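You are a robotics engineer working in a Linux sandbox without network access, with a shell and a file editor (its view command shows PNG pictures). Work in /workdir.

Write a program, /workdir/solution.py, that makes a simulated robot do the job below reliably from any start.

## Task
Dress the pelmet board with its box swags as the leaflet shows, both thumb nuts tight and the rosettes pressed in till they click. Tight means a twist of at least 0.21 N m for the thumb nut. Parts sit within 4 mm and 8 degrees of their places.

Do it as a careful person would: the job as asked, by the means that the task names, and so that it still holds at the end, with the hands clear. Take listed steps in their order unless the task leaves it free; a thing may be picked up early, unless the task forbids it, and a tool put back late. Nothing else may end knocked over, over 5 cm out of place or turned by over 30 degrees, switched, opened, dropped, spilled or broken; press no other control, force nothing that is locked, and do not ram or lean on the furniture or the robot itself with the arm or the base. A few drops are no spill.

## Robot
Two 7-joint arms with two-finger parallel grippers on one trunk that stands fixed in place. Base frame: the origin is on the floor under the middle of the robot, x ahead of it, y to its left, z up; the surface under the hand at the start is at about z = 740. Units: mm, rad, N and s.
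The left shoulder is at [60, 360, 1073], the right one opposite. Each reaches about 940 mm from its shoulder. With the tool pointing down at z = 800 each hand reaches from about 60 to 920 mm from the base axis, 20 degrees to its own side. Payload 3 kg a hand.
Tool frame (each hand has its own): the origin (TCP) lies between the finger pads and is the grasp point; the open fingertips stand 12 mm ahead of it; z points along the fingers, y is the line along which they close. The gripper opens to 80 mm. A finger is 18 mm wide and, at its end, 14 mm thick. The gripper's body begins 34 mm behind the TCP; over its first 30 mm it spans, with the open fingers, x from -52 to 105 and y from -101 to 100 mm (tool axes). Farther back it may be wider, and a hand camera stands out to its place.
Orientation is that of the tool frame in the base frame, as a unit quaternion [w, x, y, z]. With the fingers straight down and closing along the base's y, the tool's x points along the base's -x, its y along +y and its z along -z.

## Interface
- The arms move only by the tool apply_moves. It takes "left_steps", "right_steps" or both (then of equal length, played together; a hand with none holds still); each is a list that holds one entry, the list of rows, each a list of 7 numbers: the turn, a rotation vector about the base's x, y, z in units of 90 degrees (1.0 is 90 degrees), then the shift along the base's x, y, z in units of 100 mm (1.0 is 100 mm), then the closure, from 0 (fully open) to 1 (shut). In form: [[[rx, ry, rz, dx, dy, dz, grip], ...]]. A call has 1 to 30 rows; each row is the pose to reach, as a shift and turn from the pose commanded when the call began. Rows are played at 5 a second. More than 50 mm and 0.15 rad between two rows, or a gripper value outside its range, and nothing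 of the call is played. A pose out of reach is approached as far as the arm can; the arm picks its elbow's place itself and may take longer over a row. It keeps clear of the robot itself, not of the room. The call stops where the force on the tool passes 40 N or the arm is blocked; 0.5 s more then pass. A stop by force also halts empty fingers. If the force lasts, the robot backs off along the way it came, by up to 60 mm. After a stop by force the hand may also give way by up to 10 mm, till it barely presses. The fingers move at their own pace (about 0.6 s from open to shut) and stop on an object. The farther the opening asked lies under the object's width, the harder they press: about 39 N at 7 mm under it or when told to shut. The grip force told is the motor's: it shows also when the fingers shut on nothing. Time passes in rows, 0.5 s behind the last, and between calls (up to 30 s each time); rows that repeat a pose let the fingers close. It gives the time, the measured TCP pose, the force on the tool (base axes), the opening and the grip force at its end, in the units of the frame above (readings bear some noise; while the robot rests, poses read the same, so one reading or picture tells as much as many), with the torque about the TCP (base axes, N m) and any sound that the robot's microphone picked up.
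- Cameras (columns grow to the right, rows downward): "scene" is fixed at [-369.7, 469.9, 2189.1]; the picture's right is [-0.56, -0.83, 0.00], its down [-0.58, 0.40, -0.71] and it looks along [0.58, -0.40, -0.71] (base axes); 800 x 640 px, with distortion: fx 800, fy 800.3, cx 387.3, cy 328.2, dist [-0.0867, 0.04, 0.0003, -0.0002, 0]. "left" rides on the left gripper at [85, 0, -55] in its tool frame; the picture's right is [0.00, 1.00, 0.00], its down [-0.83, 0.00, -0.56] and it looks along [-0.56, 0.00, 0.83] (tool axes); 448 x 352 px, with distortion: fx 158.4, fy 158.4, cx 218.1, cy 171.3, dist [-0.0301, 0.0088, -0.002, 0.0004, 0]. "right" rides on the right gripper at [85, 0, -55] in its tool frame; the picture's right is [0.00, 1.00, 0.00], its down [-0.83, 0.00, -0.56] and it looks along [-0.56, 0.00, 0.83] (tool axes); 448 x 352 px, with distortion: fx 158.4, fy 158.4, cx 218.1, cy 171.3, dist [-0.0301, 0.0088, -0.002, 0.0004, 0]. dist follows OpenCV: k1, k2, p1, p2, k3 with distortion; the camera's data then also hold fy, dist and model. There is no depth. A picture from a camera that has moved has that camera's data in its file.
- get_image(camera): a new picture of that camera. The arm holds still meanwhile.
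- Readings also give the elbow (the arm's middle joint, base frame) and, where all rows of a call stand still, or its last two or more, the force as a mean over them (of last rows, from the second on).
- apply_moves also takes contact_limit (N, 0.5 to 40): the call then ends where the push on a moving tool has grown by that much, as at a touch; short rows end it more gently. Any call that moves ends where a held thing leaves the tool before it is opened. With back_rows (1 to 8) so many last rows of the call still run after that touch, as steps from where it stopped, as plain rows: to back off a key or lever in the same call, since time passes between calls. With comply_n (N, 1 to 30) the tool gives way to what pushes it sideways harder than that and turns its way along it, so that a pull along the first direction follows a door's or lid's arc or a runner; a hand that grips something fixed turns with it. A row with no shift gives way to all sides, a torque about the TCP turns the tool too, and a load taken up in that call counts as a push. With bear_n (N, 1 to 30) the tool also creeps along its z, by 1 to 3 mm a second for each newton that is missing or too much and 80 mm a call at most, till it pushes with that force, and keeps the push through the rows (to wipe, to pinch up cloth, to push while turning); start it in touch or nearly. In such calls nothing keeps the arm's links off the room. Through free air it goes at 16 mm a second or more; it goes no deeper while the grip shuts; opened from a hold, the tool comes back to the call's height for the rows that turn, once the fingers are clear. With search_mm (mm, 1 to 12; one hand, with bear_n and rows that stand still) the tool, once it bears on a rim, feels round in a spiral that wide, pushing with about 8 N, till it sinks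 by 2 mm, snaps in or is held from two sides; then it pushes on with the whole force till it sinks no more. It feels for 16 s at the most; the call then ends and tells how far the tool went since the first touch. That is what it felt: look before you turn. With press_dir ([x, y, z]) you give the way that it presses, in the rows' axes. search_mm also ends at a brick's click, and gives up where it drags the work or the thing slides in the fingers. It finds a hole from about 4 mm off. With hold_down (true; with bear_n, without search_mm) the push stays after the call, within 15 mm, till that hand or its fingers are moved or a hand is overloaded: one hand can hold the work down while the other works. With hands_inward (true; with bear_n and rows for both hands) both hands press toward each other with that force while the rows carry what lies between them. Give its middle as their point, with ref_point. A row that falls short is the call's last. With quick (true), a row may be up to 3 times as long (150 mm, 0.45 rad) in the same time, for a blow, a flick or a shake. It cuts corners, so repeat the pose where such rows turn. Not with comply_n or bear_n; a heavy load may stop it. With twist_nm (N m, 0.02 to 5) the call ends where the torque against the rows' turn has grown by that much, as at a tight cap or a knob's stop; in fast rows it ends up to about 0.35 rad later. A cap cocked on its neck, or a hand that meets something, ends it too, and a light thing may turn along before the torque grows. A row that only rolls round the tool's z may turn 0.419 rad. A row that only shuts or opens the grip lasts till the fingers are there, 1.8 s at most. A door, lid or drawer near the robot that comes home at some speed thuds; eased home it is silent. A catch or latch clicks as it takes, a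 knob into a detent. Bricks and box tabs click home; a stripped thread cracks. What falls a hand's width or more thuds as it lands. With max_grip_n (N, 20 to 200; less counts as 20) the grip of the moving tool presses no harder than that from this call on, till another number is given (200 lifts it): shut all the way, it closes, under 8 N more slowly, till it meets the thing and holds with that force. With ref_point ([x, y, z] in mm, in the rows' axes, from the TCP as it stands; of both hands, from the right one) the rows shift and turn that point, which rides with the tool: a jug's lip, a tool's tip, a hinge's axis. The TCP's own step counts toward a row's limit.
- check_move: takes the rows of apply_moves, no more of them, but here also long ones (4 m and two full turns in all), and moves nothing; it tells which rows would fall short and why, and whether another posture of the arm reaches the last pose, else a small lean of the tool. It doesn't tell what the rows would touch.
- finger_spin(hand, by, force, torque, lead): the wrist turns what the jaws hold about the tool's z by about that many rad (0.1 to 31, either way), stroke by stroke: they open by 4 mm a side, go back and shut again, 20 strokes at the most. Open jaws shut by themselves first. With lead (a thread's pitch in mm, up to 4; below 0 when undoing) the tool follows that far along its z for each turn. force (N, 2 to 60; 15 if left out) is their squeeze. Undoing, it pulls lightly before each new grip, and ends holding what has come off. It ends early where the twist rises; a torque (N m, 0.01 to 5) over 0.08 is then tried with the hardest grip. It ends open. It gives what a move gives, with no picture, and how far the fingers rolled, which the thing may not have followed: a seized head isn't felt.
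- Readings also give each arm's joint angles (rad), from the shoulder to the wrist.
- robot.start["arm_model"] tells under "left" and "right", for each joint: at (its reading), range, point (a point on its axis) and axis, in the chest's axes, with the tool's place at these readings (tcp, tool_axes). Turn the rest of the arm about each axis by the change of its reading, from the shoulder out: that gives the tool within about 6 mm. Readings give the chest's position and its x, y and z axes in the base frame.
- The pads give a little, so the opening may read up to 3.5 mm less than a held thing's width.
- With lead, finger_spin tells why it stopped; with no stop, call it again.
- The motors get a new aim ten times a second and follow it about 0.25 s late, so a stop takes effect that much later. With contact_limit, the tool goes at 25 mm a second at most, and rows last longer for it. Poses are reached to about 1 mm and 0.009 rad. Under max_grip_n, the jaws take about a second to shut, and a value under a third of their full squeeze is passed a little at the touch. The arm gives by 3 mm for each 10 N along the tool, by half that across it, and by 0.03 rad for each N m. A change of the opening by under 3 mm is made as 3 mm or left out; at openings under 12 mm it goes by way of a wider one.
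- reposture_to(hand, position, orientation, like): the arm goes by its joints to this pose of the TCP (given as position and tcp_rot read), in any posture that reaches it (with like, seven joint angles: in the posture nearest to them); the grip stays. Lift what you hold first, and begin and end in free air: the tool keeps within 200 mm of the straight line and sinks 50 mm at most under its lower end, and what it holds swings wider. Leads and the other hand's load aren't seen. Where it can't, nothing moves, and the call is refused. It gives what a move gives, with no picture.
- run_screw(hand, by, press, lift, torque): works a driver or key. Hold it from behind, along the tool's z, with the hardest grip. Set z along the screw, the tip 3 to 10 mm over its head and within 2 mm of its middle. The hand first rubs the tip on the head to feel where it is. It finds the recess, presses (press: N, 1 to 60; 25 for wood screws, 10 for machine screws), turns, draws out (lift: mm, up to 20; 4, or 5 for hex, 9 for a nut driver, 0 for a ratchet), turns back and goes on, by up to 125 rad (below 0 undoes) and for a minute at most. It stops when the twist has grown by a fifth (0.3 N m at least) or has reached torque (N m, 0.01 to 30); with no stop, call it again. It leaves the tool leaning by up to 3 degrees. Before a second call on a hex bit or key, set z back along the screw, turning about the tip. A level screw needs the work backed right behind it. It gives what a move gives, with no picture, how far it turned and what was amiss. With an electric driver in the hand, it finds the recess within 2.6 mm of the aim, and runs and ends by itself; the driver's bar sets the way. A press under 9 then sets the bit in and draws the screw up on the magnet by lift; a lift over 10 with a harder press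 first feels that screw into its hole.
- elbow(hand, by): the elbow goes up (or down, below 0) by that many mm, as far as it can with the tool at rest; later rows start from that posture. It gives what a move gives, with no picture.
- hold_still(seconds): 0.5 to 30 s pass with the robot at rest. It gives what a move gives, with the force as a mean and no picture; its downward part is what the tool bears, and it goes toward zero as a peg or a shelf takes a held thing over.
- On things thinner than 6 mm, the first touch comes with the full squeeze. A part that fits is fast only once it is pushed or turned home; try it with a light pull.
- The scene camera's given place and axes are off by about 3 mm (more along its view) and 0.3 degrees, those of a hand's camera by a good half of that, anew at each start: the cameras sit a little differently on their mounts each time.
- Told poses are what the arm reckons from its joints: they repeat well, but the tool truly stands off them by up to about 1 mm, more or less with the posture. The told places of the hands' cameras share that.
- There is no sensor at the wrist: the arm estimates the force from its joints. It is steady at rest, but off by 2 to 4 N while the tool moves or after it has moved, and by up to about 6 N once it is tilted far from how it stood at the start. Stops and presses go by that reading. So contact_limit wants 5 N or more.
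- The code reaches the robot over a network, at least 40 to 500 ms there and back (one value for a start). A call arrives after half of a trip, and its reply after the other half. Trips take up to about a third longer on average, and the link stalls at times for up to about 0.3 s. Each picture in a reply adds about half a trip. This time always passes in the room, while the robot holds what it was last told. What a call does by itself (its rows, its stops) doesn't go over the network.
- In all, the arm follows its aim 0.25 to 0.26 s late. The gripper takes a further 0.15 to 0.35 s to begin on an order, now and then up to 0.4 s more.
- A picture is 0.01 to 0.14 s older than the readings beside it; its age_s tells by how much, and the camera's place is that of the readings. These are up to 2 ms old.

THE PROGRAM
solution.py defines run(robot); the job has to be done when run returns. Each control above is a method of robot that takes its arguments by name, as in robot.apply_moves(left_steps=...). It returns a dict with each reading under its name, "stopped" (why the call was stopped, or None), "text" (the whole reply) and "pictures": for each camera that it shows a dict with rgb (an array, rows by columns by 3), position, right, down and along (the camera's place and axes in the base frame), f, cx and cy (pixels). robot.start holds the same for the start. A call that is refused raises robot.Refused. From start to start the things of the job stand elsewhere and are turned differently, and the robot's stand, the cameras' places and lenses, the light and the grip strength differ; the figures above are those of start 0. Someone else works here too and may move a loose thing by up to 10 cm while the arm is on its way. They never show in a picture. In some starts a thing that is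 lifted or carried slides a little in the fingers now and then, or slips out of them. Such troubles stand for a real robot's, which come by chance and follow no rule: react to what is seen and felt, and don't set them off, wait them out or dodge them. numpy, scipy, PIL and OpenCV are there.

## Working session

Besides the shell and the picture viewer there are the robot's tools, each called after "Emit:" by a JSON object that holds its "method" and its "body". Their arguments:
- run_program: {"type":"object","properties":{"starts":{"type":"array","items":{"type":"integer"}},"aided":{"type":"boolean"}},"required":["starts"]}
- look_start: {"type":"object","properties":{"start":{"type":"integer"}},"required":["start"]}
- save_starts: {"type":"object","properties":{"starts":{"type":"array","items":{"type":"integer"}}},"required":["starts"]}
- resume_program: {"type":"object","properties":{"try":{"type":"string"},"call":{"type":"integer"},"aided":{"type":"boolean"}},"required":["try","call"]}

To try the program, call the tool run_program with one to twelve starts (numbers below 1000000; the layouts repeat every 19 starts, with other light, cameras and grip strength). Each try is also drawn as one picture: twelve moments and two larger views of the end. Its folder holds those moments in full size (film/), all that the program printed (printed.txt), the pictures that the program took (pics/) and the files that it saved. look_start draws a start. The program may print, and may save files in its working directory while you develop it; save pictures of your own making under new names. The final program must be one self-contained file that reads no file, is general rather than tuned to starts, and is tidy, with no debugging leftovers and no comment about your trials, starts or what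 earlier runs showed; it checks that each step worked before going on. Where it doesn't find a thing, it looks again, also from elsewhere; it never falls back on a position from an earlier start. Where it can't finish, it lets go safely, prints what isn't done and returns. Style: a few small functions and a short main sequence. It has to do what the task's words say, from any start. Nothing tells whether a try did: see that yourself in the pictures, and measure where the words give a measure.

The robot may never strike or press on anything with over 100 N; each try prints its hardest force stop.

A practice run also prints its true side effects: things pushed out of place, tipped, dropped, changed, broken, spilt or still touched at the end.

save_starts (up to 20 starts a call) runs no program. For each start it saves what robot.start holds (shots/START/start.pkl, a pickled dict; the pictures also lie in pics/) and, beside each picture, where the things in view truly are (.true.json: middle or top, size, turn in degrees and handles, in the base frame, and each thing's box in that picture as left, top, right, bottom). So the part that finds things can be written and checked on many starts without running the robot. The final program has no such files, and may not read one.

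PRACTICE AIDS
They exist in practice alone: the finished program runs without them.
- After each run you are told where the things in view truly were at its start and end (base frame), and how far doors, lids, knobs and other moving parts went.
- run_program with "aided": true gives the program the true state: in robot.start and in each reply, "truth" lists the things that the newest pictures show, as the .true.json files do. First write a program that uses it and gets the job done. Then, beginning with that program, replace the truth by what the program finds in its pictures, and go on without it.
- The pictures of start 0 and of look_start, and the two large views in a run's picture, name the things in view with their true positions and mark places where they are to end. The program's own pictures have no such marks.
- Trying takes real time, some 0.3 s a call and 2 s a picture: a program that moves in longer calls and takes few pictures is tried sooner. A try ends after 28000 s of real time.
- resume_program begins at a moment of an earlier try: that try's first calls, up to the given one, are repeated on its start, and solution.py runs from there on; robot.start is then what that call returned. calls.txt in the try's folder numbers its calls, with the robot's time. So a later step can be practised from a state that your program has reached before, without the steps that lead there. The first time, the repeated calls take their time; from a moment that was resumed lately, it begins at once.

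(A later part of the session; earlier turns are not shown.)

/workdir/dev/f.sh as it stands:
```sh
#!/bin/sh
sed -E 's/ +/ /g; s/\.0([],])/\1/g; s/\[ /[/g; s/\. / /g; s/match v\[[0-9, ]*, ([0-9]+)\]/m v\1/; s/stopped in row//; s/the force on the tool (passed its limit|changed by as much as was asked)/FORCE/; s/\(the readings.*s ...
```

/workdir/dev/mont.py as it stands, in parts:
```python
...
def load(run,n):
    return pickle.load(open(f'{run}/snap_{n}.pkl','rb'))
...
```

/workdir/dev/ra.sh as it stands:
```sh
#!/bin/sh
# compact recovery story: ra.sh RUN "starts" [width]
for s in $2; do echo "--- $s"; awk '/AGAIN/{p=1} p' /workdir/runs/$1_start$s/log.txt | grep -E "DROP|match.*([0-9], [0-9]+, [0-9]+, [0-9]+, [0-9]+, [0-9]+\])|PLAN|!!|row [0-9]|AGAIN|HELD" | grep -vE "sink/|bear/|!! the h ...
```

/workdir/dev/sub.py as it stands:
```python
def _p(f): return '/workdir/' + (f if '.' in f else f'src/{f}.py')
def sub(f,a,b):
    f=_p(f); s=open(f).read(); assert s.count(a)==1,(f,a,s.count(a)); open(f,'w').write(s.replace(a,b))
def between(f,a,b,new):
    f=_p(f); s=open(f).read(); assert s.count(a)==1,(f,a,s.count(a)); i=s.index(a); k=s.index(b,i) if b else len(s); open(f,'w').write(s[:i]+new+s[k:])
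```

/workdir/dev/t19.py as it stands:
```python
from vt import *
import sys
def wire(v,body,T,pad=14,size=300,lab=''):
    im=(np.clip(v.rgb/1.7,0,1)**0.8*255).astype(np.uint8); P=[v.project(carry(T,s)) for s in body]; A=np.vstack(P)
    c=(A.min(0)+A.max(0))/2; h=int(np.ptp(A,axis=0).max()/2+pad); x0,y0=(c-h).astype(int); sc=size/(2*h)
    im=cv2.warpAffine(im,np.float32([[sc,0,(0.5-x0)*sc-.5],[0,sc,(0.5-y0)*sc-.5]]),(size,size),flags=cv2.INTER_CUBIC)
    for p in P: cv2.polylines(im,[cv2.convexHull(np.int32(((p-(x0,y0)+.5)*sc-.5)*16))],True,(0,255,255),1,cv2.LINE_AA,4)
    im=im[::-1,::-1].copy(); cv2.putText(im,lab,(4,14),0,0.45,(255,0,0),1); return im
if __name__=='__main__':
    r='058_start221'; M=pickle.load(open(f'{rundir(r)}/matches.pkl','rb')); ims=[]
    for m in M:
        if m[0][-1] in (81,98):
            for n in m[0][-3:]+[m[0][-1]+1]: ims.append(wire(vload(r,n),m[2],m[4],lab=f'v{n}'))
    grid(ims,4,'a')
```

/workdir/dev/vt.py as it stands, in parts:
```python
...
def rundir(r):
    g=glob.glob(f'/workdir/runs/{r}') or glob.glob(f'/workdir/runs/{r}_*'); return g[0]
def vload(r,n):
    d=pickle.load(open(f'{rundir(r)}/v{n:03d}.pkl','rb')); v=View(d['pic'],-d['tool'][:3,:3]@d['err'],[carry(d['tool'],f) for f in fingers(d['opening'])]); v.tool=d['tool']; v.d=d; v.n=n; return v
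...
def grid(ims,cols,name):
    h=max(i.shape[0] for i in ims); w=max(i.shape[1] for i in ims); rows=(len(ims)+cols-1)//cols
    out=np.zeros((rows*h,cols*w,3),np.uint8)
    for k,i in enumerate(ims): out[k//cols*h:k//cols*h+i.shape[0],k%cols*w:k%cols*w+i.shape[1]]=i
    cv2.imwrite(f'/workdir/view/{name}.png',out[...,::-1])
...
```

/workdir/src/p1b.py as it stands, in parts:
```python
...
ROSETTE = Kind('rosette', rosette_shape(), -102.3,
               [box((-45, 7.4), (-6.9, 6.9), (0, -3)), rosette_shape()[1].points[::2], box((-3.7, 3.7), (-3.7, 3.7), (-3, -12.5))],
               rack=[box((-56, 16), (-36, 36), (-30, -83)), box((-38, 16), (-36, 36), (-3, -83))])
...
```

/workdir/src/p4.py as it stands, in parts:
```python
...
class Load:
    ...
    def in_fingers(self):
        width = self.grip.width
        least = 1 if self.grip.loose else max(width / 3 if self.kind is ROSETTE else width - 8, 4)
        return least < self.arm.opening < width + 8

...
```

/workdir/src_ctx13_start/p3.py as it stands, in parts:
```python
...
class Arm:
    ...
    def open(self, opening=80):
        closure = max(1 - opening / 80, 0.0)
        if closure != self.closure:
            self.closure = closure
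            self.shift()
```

Emit:
{"method": "run_program", "body": {"starts": [0,1,2,3,5,6,8,9,12,15], "aided": true}}

```text
start 0: the program ran to its end; ended at 554 s after 274 calls; force stops 0; side effects: none; picture: runs/066_start0/film.png
truly, at the start (base frame, mm): sample swag middle [587.0, 235.0, 815.0], turned -90.0 degrees; sample swag middle [587.0, -535.0, 815.0], turned -90.0 degrees; pleated tail middle [733.0, 160.0, 832.0], turned -90.0 degrees; pleated tail middle [733.0, -460.0, 832.0], turned -90.0 degrees; fabric bell middle [732.0, 260.0, 858.0], turned -90.0 degrees; cover strip middle [647.0, -173.0, 756.0], turned -90.0 degrees; thumb nut middle [576.0, -149.0, 747.0], turned -62.0 degrees; gold rosette middle [760.0, -554.0, 814.0], turned -90.0 degrees; thumb nut middle [548.0, -91.0, 747.0], turned -84.0 degrees; gold rosette middle [760.0, -626.0, 814.0], turned -90.0 degrees
truly, at the end (base frame, mm): sample swag middle [727.0, -36.0, 870.0], turned -90.0 degrees; sample swag middle [727.0, -265.0, 870.0], turned -90.0 degrees; pleated tail middle [724.0, 52.0, 851.0], turned -90.0 degrees; pleated tail middle [724.0, -352.0, 851.0], turned -90.0 degrees; fabric bell middle [723.0, -150.0, 877.0], turned -90.0 degrees; cover strip middle [599.0, -172.0, 756.0], turned -91.0 degrees; thumb nut middle [544.0, -299.0, 747.0], turned -68.0 degrees; gold rosette middle [760.0, -554.0, 814.0], turned -90.0 degrees; thumb nut middle [544.0, -50.0, 747.0], turned -66.0 degrees; gold rosette middle [760.0, -626.0, 814.0], turned -90.0 degrees; pelmet leaflet middle [1069.0, -150.0, 973.0], turned -90.0 degrees
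the right tail: PLACED after 1 drops

start 1: the program ran to its end; ended at 936 s after 394 calls; force stops 0; side effects: none; picture: runs/066_start1/film.png
truly, at the start (base frame, mm): sample swag middle [587.0, 235.0, 815.0], turned -90.0 degrees; sample swag middle [587.0, -535.0, 815.0], turned -90.0 degrees; pleated tail middle [733.0, 160.0, 832.0], turned -90.0 degrees; pleated tail middle [733.0, -460.0, 832.0], turned -90.0 degrees; fabric bell middle [732.0, 260.0, 858.0], turned -90.0 degrees; cover strip middle [665.0, -131.0, 756.0], turned -95.0 degrees; thumb nut middle [560.0, -51.0, 747.0], turned -120.0 degrees; gold rosette middle [760.0, -554.0, 814.0], turned -90.0 degrees; thumb nut middle [583.0, -154.0, 747.0], turned -87.0 degrees; gold rosette middle [760.0, -626.0, 814.0], turned -90.0 degrees
truly, at the end (base frame, mm): sample swag middle [727.0, -36.0, 870.0], turned -90.0 degrees; sample swag middle [727.0, -265.0, 870.0], turned -90.0 degrees; pleated tail middle [724.0, 52.0, 851.0], turned -90.0 degrees; pleated tail middle [586.0, -712.0, 765.0], turned 108.0 degrees; fabric bell middle [722.0, -150.0, 877.0], turned -90.0 degrees; cover strip middle [580.0, -129.0, 753.0], turned -91.0 degrees; thumb nut middle [541.0, -8.0, 747.0], turned -117.0 degrees; gold rosette middle [760.0, -554.0, 814.0], turned -90.0 degrees; thumb nut middle [535.0, -257.0, 747.0], turned -82.0 degrees; gold rosette middle [760.0, -626.0, 814.0], turned -90.0 degrees
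the left tail: PLACED after 1 drops
the right tail: LOST after 1 drops

start 2: the program ran to its end; ended at 854 s after 334 calls; force stops 0; side effects: none; picture: runs/066_start2/film.png
truly, at the start (base frame, mm): sample swag middle [587.0, 235.0, 815.0], turned -90.0 degrees; sample swag middle [587.0, -535.0, 815.0], turned -90.0 degrees; pleated tail middle [733.0, 160.0, 832.0], turned -90.0 degrees; pleated tail middle [733.0, -460.0, 832.0], turned -90.0 degrees; fabric bell middle [732.0, 260.0, 858.0], turned -90.0 degrees; cover strip middle [650.0, -170.0, 756.0], turned -90.0 degrees; thumb nut middle [586.0, -142.0, 747.0], turned -96.0 degrees; gold rosette middle [761.0, -554.0, 814.0], turned -90.0 degrees; thumb nut middle [573.0, -209.0, 747.0], turned -102.0 degrees; gold rosette middle [761.0, -626.0, 814.0], turned -90.0 degrees
truly, at the end (base frame, mm): sample swag middle [727.0, -35.0, 870.0], turned -90.0 degrees; sample swag middle [727.0, -265.0, 870.0], turned -90.0 degrees; pleated tail middle [724.0, 52.0, 851.0], turned -90.0 degrees; pleated tail middle [724.0, -351.0, 851.0], turned -90.0 degrees; fabric bell middle [723.0, -150.0, 877.0], turned -90.0 degrees; cover strip middle [590.0, -174.0, 754.0], turned -90.0 degrees; thumb nut middle [543.0, -44.0, 747.0], turned -96.0 degrees; gold rosette middle [761.0, -554.0, 814.0], turned -90.0 degrees; thumb nut middle [543.0, -295.0, 747.0], turned -111.0 degrees; gold rosette middle [761.0, -626.0, 814.0], turned -90.0 degrees; pelmet leaflet middle [1069.0, -150.0, 973.0], turned -90.0 degrees
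the right tail: PLACED after 1 drops

start 3: the program ran to its end; ended at 692 s after 290 calls; force stops 0; side effects: none; picture: runs/066_start3/film.png
truly, at the start (base frame, mm): sample swag middle [587.0, 235.0, 815.0], turned -90.0 degrees; sample swag middle [587.0, -535.0, 815.0], turned -90.0 degrees; pleated tail middle [733.0, 160.0, 832.0], turned -90.0 degrees; pleated tail middle [733.0, -460.0, 832.0], turned -90.0 degrees; fabric bell middle [732.0, 260.0, 858.0], turned -90.0 degrees; cover strip middle [657.0, -127.0, 756.0], turned -90.0 degrees; thumb nut middle [576.0, -159.0, 747.0], turned -100.0 degrees; gold rosette middle [760.0, -554.0, 814.0], turned -90.0 degrees; thumb nut middle [569.0, -102.0, 747.0], turned -119.0 degrees; gold rosette middle [760.0, -626.0, 814.0], turned -90.0 degrees
truly, at the end (base frame, mm): sample swag middle [727.0, -36.0, 870.0], turned -90.0 degrees; sample swag middle [727.0, -265.0, 870.0], turned -90.0 degrees; pleated tail middle [681.0, -67.0, 825.0], turned 68.0 degrees; pleated tail middle [733.0, -460.0, 832.0], turned -90.0 degrees; fabric bell middle [722.0, -149.0, 877.0], turned -90.0 degrees; cover strip middle [601.0, -126.0, 756.0], turned -90.0 degrees; thumb nut middle [543.0, -252.0, 747.0], turned -104.0 degrees; gold rosette middle [760.0, -554.0, 814.0], turned -90.0 degrees; thumb nut middle [545.0, -1.0, 747.0], turned -89.0 degrees; gold rosette middle [760.0, -626.0, 814.0], turned -90.0 degrees
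the left tail: LOST after 1 drops

start 5: the program ran to its end; ended at 855 s after 325 calls; force stops 0; side effects: none; picture: runs/066_start5/film.png
truly, at the start (base frame, mm): sample swag middle [587.0, 235.0, 815.0], turned -90.0 degrees; sample swag middle [587.0, -535.0, 815.0], turned -90.0 degrees; pleated tail middle [733.0, 160.0, 832.0], turned -90.0 degrees; pleated tail middle [733.0, -460.0, 832.0], turned -90.0 degrees; fabric bell middle [732.0, 260.0, 858.0], turned -90.0 degrees; cover strip middle [641.0, -157.0, 756.0], turned -87.0 degrees; thumb nut middle [552.0, -100.0, 747.0], turned -100.0 degrees; gold rosette middle [760.0, -554.0, 814.0], turned -90.0 degrees; thumb nut middle [552.0, -173.0, 747.0], turned -115.0 degrees; gold rosette middle [760.0, -626.0, 814.0], turned -90.0 degrees
truly, at the end (base frame, mm): sample swag middle [727.0, -36.0, 870.0], turned -90.0 degrees; sample swag middle [727.0, -265.0, 870.0], turned -90.0 degrees; pleated tail middle [547.0, -40.0, 843.0], turned 14.0 degrees; pleated tail middle [733.0, -460.0, 832.0], turned -90.0 degrees; fabric bell middle [723.0, -151.0, 877.0], turned -90.0 degrees; cover strip middle [586.0, -157.0, 754.0], turned -88.0 degrees; thumb nut middle [540.0, -31.0, 748.0], turned -105.0 degrees; gold rosette middle [760.0, -554.0, 814.0], turned -90.0 degrees; thumb nut middle [542.0, -280.0, 747.0], turned -112.0 degrees; gold rosette middle [760.0, -626.0, 814.0], turned -90.0 degrees
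the left tail: LOST after 1 drops

start 6: the program ran to its end; ended at 1174 s after 483 calls; force stops 0; side effects: none; picture: runs/066_start6/film.png
truly, at the start (base frame, mm): sample swag middle [587.0, 235.0, 815.0], turned -90.0 degrees; sample swag middle [587.0, -535.0, 815.0], turned -90.0 degrees; pleated tail middle [733.0, 160.0, 832.0], turned -90.0 degrees; pleated tail middle [733.0, -460.0, 832.0], turned -90.0 degrees; fabric bell middle [732.0, 260.0, 858.0], turned -90.0 degrees; cover strip middle [679.0, -151.0, 756.0], turned -88.0 degrees; thumb nut middle [558.0, -123.0, 747.0], turned -122.0 degrees; gold rosette middle [760.0, -554.0, 814.0], turned -90.0 degrees; thumb nut middle [561.0, -233.0, 747.0], turned -81.0 degrees; gold rosette middle [760.0, -626.0, 814.0], turned -90.0 degrees
truly, at the end (base frame, mm): sample swag middle [727.0, -36.0, 870.0], turned -90.0 degrees; sample swag middle [727.0, -265.0, 870.0], turned -90.0 degrees; pleated tail middle [725.0, 52.0, 851.0], turned -90.0 degrees; pleated tail middle [725.0, -353.0, 851.0], turned -90.0 degrees; fabric bell middle [722.0, -150.0, 877.0], turned -89.0 degrees; cover strip middle [576.0, -148.0, 752.0], turned -90.0 degrees; thumb nut middle [537.0, -26.0, 747.0], turned -115.0 degrees; gold rosette middle [760.0, -554.0, 814.0], turned -90.0 degrees; thumb nut middle [534.0, -276.0, 747.0], turned -74.0 degrees; pelmet leaflet middle [1069.0, -150.0, 973.0], turned -90.0 degrees
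the left tail: PLACED after 1 drops
the right tail: PLACED after 1 drops

start 8: the program ran to its end; ended at 608 s after 282 calls; force stops 0; side effects: none; picture: runs/066_start8/film.png
truly, at the start (base frame, mm): sample swag middle [587.0, 235.0, 815.0], turned -90.0 degrees; sample swag middle [587.0, -535.0, 815.0], turned -90.0 degrees; pleated tail middle [733.0, 160.0, 832.0], turned -90.0 degrees; pleated tail middle [733.0, -460.0, 832.0], turned -90.0 degrees; fabric bell middle [732.0, 260.0, 858.0], turned -90.0 degrees; cover strip middle [645.0, -171.0, 756.0], turned -91.0 degrees; thumb nut middle [560.0, -121.0, 747.0], turned -105.0 degrees; gold rosette middle [760.0, -554.0, 814.0], turned -90.0 degrees; thumb nut middle [556.0, -189.0, 747.0], turned -74.0 degrees; gold rosette middle [760.0, -626.0, 814.0], turned -90.0 degrees
truly, at the end (base frame, mm): sample swag middle [727.0, -36.0, 870.0], turned -90.0 degrees; sample swag middle [727.0, -264.0, 870.0], turned -90.0 degrees; pleated tail middle [724.0, 52.0, 851.0], turned -90.0 degrees; pleated tail middle [724.0, -353.0, 851.0], turned -90.0 degrees; fabric bell middle [723.0, -151.0, 877.0], turned -90.0 degrees; cover strip middle [597.0, -170.0, 756.0], turned -91.0 degrees; thumb nut middle [541.0, -49.0, 747.0], turned -113.0 degrees; gold rosette middle [760.0, -554.0, 814.0], turned -90.0 degrees; thumb nut middle [543.0, -298.0, 747.0], turned -66.0 degrees; gold rosette middle [760.0, -626.0, 814.0], turned -90.0 degrees; pelmet leaflet middle [1069.0, -150.0, 973.0], turned -90.0 degrees
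the right tail: PLACED after 1 drops

start 9: the program ran to its end; ended at 540 s after 262 calls; force stops 0; side effects: none; picture: runs/066_start9/film.png
truly, at the start (base frame, mm): sample swag middle [587.0, 235.0, 815.0], turned -90.0 degrees; sample swag middle [587.0, -535.0, 815.0], turned -90.0 degrees; pleated tail middle [733.0, 160.0, 832.0], turned -90.0 degrees; pleated tail middle [733.0, -460.0, 832.0], turned -90.0 degrees; fabric bell middle [732.0, 260.0, 858.0], turned -90.0 degrees; cover strip middle [685.0, -147.0, 756.0], turned -89.0 degrees; thumb nut middle [598.0, -89.0, 747.0], turned -63.0 degrees; gold rosette middle [761.0, -554.0, 814.0], turned -90.0 degrees; thumb nut middle [617.0, -241.0, 747.0], turned -79.0 degrees; gold rosette middle [761.0, -626.0, 814.0], turned -90.0 degrees
truly, at the end (base frame, mm): sample swag middle [727.0, -35.0, 870.0], turned -90.0 degrees; sample swag middle [727.0, -265.0, 870.0], turned -90.0 degrees; pleated tail middle [724.0, 51.0, 851.0], turned -89.0 degrees; pleated tail middle [724.0, -352.0, 851.0], turned -91.0 degrees; fabric bell middle [722.0, -149.0, 877.0], turned -90.0 degrees; cover strip middle [597.0, -147.0, 756.0], turned -91.0 degrees; thumb nut middle [543.0, -22.0, 747.0], turned -69.0 degrees; gold rosette middle [761.0, -554.0, 814.0], turned -90.0 degrees; thumb nut middle [540.0, -272.0, 747.0], turned -39.0 degrees; gold rosette middle [761.0, -626.0, 814.0], turned -90.0 degrees; pelmet leaflet middle [1069.0, -150.0, 973.0], turned -90.0 degrees
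the right tail: PLACED after 1 drops

start 12: the program ran to its end; ended at 526 s after 267 calls; force stops 0; side effects: none; picture: runs/066_start12/film.png
truly, at the start (base frame, mm): sample swag middle [587.0, 235.0, 815.0], turned -90.0 degrees; sample swag middle [587.0, -535.0, 815.0], turned -90.0 degrees; pleated tail middle [733.0, 160.0, 832.0], turned -90.0 degrees; pleated tail middle [733.0, -460.0, 832.0], turned -90.0 degrees; fabric bell middle [732.0, 260.0, 858.0], turned -90.0 degrees; cover strip middle [676.0, -141.0, 756.0], turned -94.0 degrees; thumb nut middle [555.0, -13.0, 747.0], turned -107.0 degrees; gold rosette middle [760.0, -554.0, 814.0], turned -90.0 degrees; thumb nut middle [550.0, -263.0, 747.0], turned -116.0 degrees; gold rosette middle [760.0, -626.0, 814.0], turned -90.0 degrees
truly, at the end (base frame, mm): sample swag middle [727.0, -37.0, 870.0], turned -90.0 degrees; sample swag middle [727.0, -264.0, 870.0], turned -90.0 degrees; pleated tail middle [724.0, 52.0, 851.0], turned -90.0 degrees; pleated tail middle [724.0, -353.0, 851.0], turned -91.0 degrees; fabric bell middle [723.0, -151.0, 877.0], turned -90.0 degrees; cover strip middle [592.0, -140.0, 755.0], turned -90.0 degrees; thumb nut middle [543.0, -17.0, 747.0], turned -107.0 degrees; gold rosette middle [760.0, -554.0, 814.0], turned -90.0 degrees; thumb nut middle [550.0, -263.0, 747.0], turned -116.0 degrees; gold rosette middle [760.0, -626.0, 814.0], turned -90.0 degrees; pelmet leaflet middle [1066.0, -151.0, 973.0], turned -92.0 degrees
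the right tail: PLACED after 1 drops

start 15: the program ran to its end; ended at 1010 s after 392 calls; force stops 0; side effects: none; picture: runs/066_start15/film.png
truly, at the start (base frame, mm): sample swag middle [581.0, -249.0, 815.0], turned -135.0 degrees; sample swag middle [37.0, -793.0, 815.0], turned -135.0 degrees; pleated tail middle [632.0, -405.0, 832.0], turned -135.0 degrees; pleated tail middle [193.0, -844.0, 832.0], turned -135.0 degrees; fabric bell middle [701.0, -334.0, 858.0], turned -135.0 degrees; cover strip middle [365.0, -569.0, 756.0], turned -137.0 degrees; thumb nut middle [324.0, -480.0, 747.0], turned -151.0 degrees; gold rosette middle [146.0, -930.0, 814.0], turned -135.0 degrees; thumb nut middle [244.0, -556.0, 747.0], turned -119.0 degrees; gold rosette middle [95.0, -980.0, 814.0], turned -135.0 degrees
truly, at the end (base frame, mm): sample swag middle [488.0, -540.0, 870.0], turned -135.0 degrees; sample swag middle [327.0, -701.0, 870.0], turned -135.0 degrees; pleated tail middle [419.0, -418.0, 788.0], turned -80.0 degrees; pleated tail middle [193.0, -844.0, 832.0], turned -135.0 degrees; fabric bell middle [405.0, -618.0, 877.0], turned -135.0 degrees; cover strip middle [307.0, -515.0, 752.0], turned -135.0 degrees; thumb nut middle [368.0, -397.0, 748.0], turned -159.0 degrees; thumb nut middle [191.0, -573.0, 747.0], turned -111.0 degrees
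the left tail: LOST after 1 drops
```

```bash
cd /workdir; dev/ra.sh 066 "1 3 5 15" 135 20
```

```text
--- 1
== AGAIN the left tail
 DROP tail near [-42 229 32.]
 c182 m v40 q 0.65 [-87 201 -142.] T [-83 201 -144.] tilt 90 vs 92 
 PLAN [(r [3 21 -5] 12) (l [-29 -0 -67] 62) (r [-14 0 5] 50)] down [0.13 0.03 -0.99] out [-3 -1 30.]
 HELD
== AGAIN the right tail
 DROP tail near [-42 -228 33.]
 c299 m v63 q 0.56 [-97 -177 -145.] T [-93 -180 -140.] tilt 104 vs 98 
 PLAN [(r [3 0 -5] 12) (l [-29 -0 -90] 62) (r [-14 0 5] 50)] down [0.21 -0.12 -0.97] out [-4 2 29.]
!! the fingers missed the tail
 c336 t776 r move/apply_ [-101.15 -509.3 -44.68 -18.02 -28.89 -62.8 ] F [-1.3 -0.9 2.2] o 12.0 row 3 (right hand): touch 
 c366 m v77 q 0.29 [-146 -566 -164.] T [-151 -562 -159.] tilt 90 vs 88 
!! the tail is not to be found on the bench
 c394 m v87 q 0.25 [-149 -563 -156.] T [-151 -562 -159.] tilt 90 vs 88 
!! the tail is not to be found on the bench
--- 3
== AGAIN the left tail
 DROP tail near [-43 230 32.]
 c202 m v43 q 0.63 [-58 84 -102.] T [-57 84 -101.] tilt 180 vs 177 
 PLAN [(l [-29 16 -134] 30) (r [-14 0 5] 50)] down [0.84 -0.29 -0.46] out [-57 2 29.]
!! the tail is not where it was
 c241 m v54 q 0.63 [-57 84 -102.] T [-57 84 -101.] tilt 180 vs 178 
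 PLAN [(l [-29 16 -134] 30) (r [-14 0 5] 50)] down [0.82 -0.32 -0.47] out [-57 3 29.]
!! the tail is not where it was
 c280 m v65 q 0.63 [-58 84 -102.] T [-57 84 -101.] tilt 180 vs 177 
 PLAN [(l [-29 16 -134] 30) (r [-14 0 5] 50)] down [0.84 -0.29 -0.46] out [-57 2 29.]
!! the tail is not where it was
--- 5
== AGAIN the left tail
 DROP tail near [-42 201 37.]
 c186 m v40 q 0.68 [-62 104 -97.] T [-60 107 -94.] tilt 154 vs 155 
 PLAN [(rL [-29 16 -138] 32)] down [0.58 -0.54 -0.61] out [-89 11 37.]
!! the tail had to be drawn out of a corner
 c234 m v51 q 0.48 [-184 120 -78.] T [-186 109 -81.] tilt 175 vs 155 
 PLAN [(l [-29 16 -134] 30) (r [-14 0 5] 50)] down [0 0.35 -0.94] out [-0 -7 29.]
 c242 t597 l move/apply_ [-209.61 150 -25.19 17.89 14.21 -80.87] F [-0.5 0.5 2.9] o 47.7 row 9 (left hand): touch 
!!  9 (left hand): FORCE
 c273 m v62 q 0.50 [-185 120 -79.] T [-187 109 -82.] tilt 175 vs 157 
 PLAN [(l [-29 16 -134] 30) (r [-14 0 5] 50)] down [0.02 0.39 -0.92] out [-0 -8 28.]
 c281 t721 l move/apply_ [-204.18 144.53 -23.78 20.26 14.77 -85.63] F [0.2 -0.3 -1.1] o 47.7 row 9 (left hand): touch 
!!  9 (left hand): FORCE
 c312 m v73 q 0.53 [-190 118 -78.] T [-189 110 -82.] tilt 175 vs 158 
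 PLAN [(l [-29 21 -134] 10) (r [-14 0 5] 50)] down [-0.11 -0.37 -0.92] out [2 7 28.]
!! the fingers missed the tail
--- 15
== AGAIN the left tail
 DROP tail near [-43 311 17.]
 c182 m v40 q 0.60 [-129 241 -124.] T [-128 244 -131.] tilt 100 vs 100 
 PLAN [(r [-14 -0 -6] 64) (l [-29 -0 -45] 62) (r [-14 0 5] 50)] down [-0.04 -0.26 -0.96] out [-3 4 29.]
 c203 t464 l move/apply_ [-310.28 576.86 277.45 -73.75 4.83 108.85] F [0.1 -0.5 -0.9] o 80.0 row 14 (left hand): touch 
!!  14 (left hand): FORCE
 c214 t497 r move/apply_ [-103.33 -505.71 -43.65 -18.76 -29.8 -62.25] F [2.8 2.6 -1.6] o 64.0 row 23 (right hand): touch 
 c244 m v54 q 0.45 [-25 -580 -159.] T [-25 -581 -159.] tilt 90 vs 92 
 PLAN [(r [3 -21 -5] 12) (l [-29 -0 -67] 62) (r [-14 0 5] 50)] down [0.02 -0.04 -1 ] out [-1 0 30.]
 c255 t628 r move/apply_ [-96.95 -538.44 33.25 -1.5 -1.9 44.1 ] F [-1.1 -1.7 -2.3] o 0.0 thud row 5 (right hand): the held thing left
!!  5 (right hand): the held thing left the tool
 c285 m v65 q 0.44 [-84 -607 -157.] T [-83 -607 -159.] tilt 90 vs 93 
 PLAN [(r [3 0 -5] 12) (l [-29 -0 -90] 62) (r [-14 0 5] 50)] down [0.02 -0.05 -1 ] out [-1 0 30.]
 c334 t837 r move/apply_ [-56.5 202.86 41.35 0.1 -0.24 90.06] F [-1.7 0 -0.8] o 39.3 row 8 (right hand): the held thing left the tool
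!!  8 (right hand): the held thing left the tool
 c364 m v82 q 0.62 [-144 149 -137.] T [-146 151 -136.] tilt 95 vs 93 
!! the tail lies out of reach
 c392 m v92 q 0.61 [-143 147 -138.] T [-146 151 -136.] tilt 95 vs 92 
!! the tail lies out of reach
```

```bash
cd /workdir && dev/ra.sh 066 "2 6 12" 120 14
```

```text
--- 2
== AGAIN the right tail
 DROP tail near [-42 -256 27.]
 c204 m v45 q 0.53 [-120 -139 -146.] T [-119 -136 -131.] tilt 109 vs 92 
 PLAN [(rL [-22 -1 -89] 63)] down [-0.03 0.19 -0.98] out [-19 -4 25.]
!! the tail had to be drawn out of a corner
 c246 m v56 q 0.30 [18 -72 -136.] T [-92 -94 -138.] tilt 105 vs 89 
!! the tail is not to be found on the bench
 c274 m v66 q 0.51 [-93 -94 -142.] T [-92 -94 -138.] tilt 105 vs 94 
 PLAN [(r [-20 -8 -114] 46) (l [-29 -0 -67] 62) (r [-14 0 5] 50)] down [0.19 0.06 -0.98] out [-52 -0 8.
 HELD
--- 6
== AGAIN the left tail
 DROP tail near [-42 256 27.]
 c180 m v40 q 0.47 [-105 225 -137.] T [-98 226 -141.] tilt 90 vs 94 
 PLAN [(r [3 21 -5] 12) (l [-29 -0 -67] 62) (r [-14 0 5] 50)] down [-0.03 0.06 -1 ] out [1 -1 30.]
!! the fingers missed the tail
 c217 t501 r move/apply_ [-100.16 -509.44 -45.46 -18 -28.79 -63.18] F [-0.7 2 0.9] o 12.1 row 3 (right hand): touch 
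 c247 m v54 q 0.65 [-7 -532 -152.] T [-7 -533 -153.] tilt 90 vs 92 
 PLAN [(r [-14 21 -6] 50) (l [-29 -0 -90] 62) (r [-14 0 5] 50)] down [0.03 -0.01 -1 ] out [-46 -45 30.]
!! the tail is not where it was
 c278 t688 r move/apply_ [-100.86 -509.24 -45.86 -17.89 -28.68 -63.46] F [-0.5 0.4 1.5] o 49.9 row 3 (right hand): tou
 c308 m v68 q 0.37 [8 -575 -159.] T [7 -577 -160.] tilt 90 vs 92 
 PLAN [(r [3 -21 -5] 12) (l [-29 -0 -67] 62) (r [-14 0 5] 50)] down [0.02 -0.03 -1 ] out [-25 1 30.]
 HELD
== AGAIN the right tail
--- 12
== AGAIN the right tail
 DROP tail near [-42 -201 37.]
 c201 m v43 q 0.78 [-57 -116 -147.] T [-54 -113 -152.] tilt 90 vs 94 
 PLAN [(r [3 -21 -5] 12) (l [-29 -21 -134] 10) (r [-14 0 5] 50)] down [0.53 0.09 -0.84] out [-11 -2 27.
 HELD
```

```bash
cd /workdir && awk '/c299 match v.*63\]/{p=1} p{print; if(++n>16) exit}' runs/066_start1/log.txt | dev/f.sh 170; echo; awk '/c180 match v.*40\]/{p=1} p{print; if(++n>12) exit}' runs/066_start6/log.txt | dev/f.sh 170; echo;  awk '/c182 match v.*40\]/{p=1} p{print; if(++n>12) exit}' runs/066_start15/log.txt | dev/f.sh 170
cd dev; cat > t29.py <<'E'
from t19 import *
def rech(r,lasts,size=300):
    M=pickle.load(open(f'{rundir(r)}/matches.pkl','rb')); ims=[]
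    for m in M:
        if m[0][-1] in lasts:
            for n in m[0][-3:]: ims.append(wire(vload(r,n),m[2],m[4],lab=f'{r[9:]} v{n}',size=size,pad=25))
    return ims
if __name__=='__main__':
    ims=[]
    for a in sys.argv[1:]:
        r,l=a.split(':'); ims+=rech(r,[int(x) for x in l.split(',')])
    grid(ims,6,'a')
E
```

```text
 c299 m v63 q 0.56 centre [-97 -177 -145.] up [0.97 0.19 -0.14] TRUE [-93 -180 -140.] tilt 104 vs 98 17s
 PLAN [('r', [3, 0, -5], [-1, 0, 0], 12), ('l', [-29, -0, -90], [1, 0, 0.3], 62), ('r', [-14, 0, 5], [0, 0, -1], 50)] down [0.21 -0.12 -0.97] out [-4 2 29.] 2s
 c304 m v64 RE centre [-98 -179 -145.] up [0.96 0.2 -0.18] TRUE [-93 -180 -140.] tilt 104 vs 101 moved [-5 2 -1 -2 -3 -0.]
 c305 t694 r open/apply_ [-115.7 -91.91 -95.86 -6.92 -11.14 5.48] F [0, 0.7, 0.5] o 29.6 
 c307 t698 r open/apply_ [-104.1 -98.54 -142.15 -10.83 -11.95 3.42] F [-0.1, -0.4, 4.2] o 12.0 
 TRUTH pleated tail [582 5 1209 -17 138.] tool [635.79 -21.29 1155.43]
 TRUTH cover strip [580 -129 753 -91 12.] tool [635.79 -21.29 1155.43]
 TRUTH thumb nut [541 -8 747 -117 0.] tool [635.79 -21.29 1155.43]
 TRUTH thumb nut [535 -257 747 -82 0.] tool [635.79 -21.29 1155.43]
 drift [0.57 -0.54 -1.15 -0.2 0.05 -0.11]
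 drift [0.2 -0.8 -0.91 -0.18 -0.02 -0.08]
 c319 m v67 RE centre [-153 152 286.] up [0.1 -0.66 -0.74] TRUE [-155 155 284.] tilt 138 vs 138 moved [4 1 -0 -0 -0 -1.]
 c319 v67 hand_over at [-98.09 127.73 226.31 -103.53 108.28 -47.39] moved [0.02 -0.66 -0.45 -0.58 1.07 0.05] [0.35 0.3 0.05]
 c321 t738 l open/apply_ [-152.95 166.47 292.34 -36.51 -93.87 -98.34] F [3.5, 0.9, 1.8] o 54.0 
 c322 t740 l open/apply_ [-152.55 166.57 292.94 -36.58 -93.98 -97.7 ] F [0.5, 2, -2.4] o 80.0 
 q c325 travel [0 -0.29 -0.18 2.16 0.95 1.5 -1.96] [-213.98 432.92 306.12]
 q c326 travel [-0.08 -0.41 -0.23 2.11 0.41 1.55 -1.17] [-263.61 563.85 305.47]

 c180 m v40 q 0.47 centre [-105 225 -137.] up [1 0.02 -0.06] TRUE [-98 226 -141.] tilt 90 vs 94 14s
 PLAN [('r', [3, 21, -5], [-1, -0, 0], 12), ('l', [-29, -0, -67], [1, 0, 0.3], 62), ('r', [-14, 0, 5], [0, 0, -1], 50)] down [-0.03 0.06 -1 ] out [1 -1 30.] 2s
 c187 m v41 RE centre [-106 226 -138.] up [1 0.03 -0.06] TRUE [-98 226 -141.] tilt 90 vs 94 moved [-1 3 -1 -1 -0 -0.]
 c188 t424 r open/apply_ [-124.2 142.35 -80.18 3.78 1.61 0.82] F [-0.4, -1, 0.5] o 29.8 
 c190 t428 r open/apply_ [-126.9 145.75 -125.58 3.67 1.84 -0.67] F [0.1, 1, 0.8] o 12.1 
 TRUTH pleated tail [623 4 1234 17 170.] tool [603.28 -20.28 1155.06]
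 c201 m v44 RE centre [-121 142 310.] up [0.1 -0.15 -0.98] TRUE [-114 155 309.] tilt 170 vs 169 moved [15 -1 1 1 -1 6.]
 c201 v44 hand_over at [-111.92 118.04 228.31 -119.25 132.22 -16.35] moved [-0.07 0.39 -0 0.03 -0.02 -0.81] [0.07 0 0.05]
 c203 t464 l open/apply_ [-117.5 154.67 292.42 -62.59 59.25 62.46] F [-6.1, 0.9, 0.4] o 52.4 
 c204 t467 l open/apply_ [-118 155.47 292.82 -62.88 59.01 62.62] F [-2, -0.6, 1.7] o 80.0 
 q c207 travel [-0.13 -0.19 -0.12 1.92 0.63 1.62 0.34] [-197.53 507.14 317.51]
 q c208 travel [-0.23 -0.53 -0.22 2.14 -0.11 1.52 -0.43] [-336.1 710.49 317.5 ]
!! the fingers missed the tail

 c182 m v40 q 0.60 centre [-129 241 -124.] up [0.95 -0.25 -0.18] TRUE [-128 244 -131.] tilt 100 vs 100 13s
 PLAN [('r', [-14, -0, -6], [-1, 0, 0.3], 64), ('l', [-29, -0, -45], [1, 0, 0.3], 62), ('r', [-14, 0, 5], [0, 0, -1], 50)] down [-0.04 -0.26 -0.96] out [-3 4 29.] 14s
 c188 m v41 RE centre [-130 242 -126.] up [0.94 -0.25 -0.21] TRUE [-128 244 -131.] tilt 100 vs 102 moved [-4 2 1 -0 -2 -0.]
 c190 t426 r open/apply_ [-172.97 178.67 -142.55 -14.23 -4.5 51.79] F [-1.1, -0.9, -1.2] o 64.0 
 TRUTH pleated tail [589 -2 1242 0 160.] tool [615.81 -7.81 1166.98]
 c202 m v44 RE centre [-293 542 300.] up [-0.3 -0.38 -0.88] TRUE [-321 565 318.] tilt 160 vs 151 moved [2 0 16 2 -19 -0.]
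 c202 v44 hand_over at [-283.59 575.81 221.97 -143.9 53.8 9.53] moved [-3.1 0.67 0.67 -0.88 2.04 -0.6 ] [0.44 0.45 0 ]
 c203 t464 l move/apply_ [-310.28 576.86 277.45 -73.75 4.83 108.85] F [0.1, -0.5, -0.9] o 80.0 row 14 (left hand): touch 
 q c205 travel [0.27 -0.4 -0.33 2.1 0.44 1.27 0.4 ] [-591.02 754.07 326.85]
 q c206 travel [0.05 -0.57 -0.43 2.13 -0.23 1.54 -0.31] [-852.97 827.53 318.85]
!!  14 (left hand): FORCE
 c214 t497 r move/apply_ [-103.33 -505.71 -43.65 -18.76 -29.8 -62.25] F [2.8, 2.6, -1.6] o 64.0 row 23 (right hand): touch 
 c215 t499 r open/apply_ [-105.16 -507.13 -44.15 -17.98 -29.49 -63.36] F [-2, -3.8, 4.5] o 73.0 thud 
```

```bash
cd /workdir/dev && python3 - <<'E'
from sub import *
sub('p4',"least = 1 if self.grip.loose else max(width / 3 if self.kind is ROSETTE else width - 8, 4)","least = 1 if self.grip.loose else width / 3 if self.kind is ROSETTE else 0.75 * width - 4")
E
python3 t29.py 066_start15:40,44 066_start3:43 066_start5:51 066_start1:77 066_start2:45
```

```text
(no output)
```

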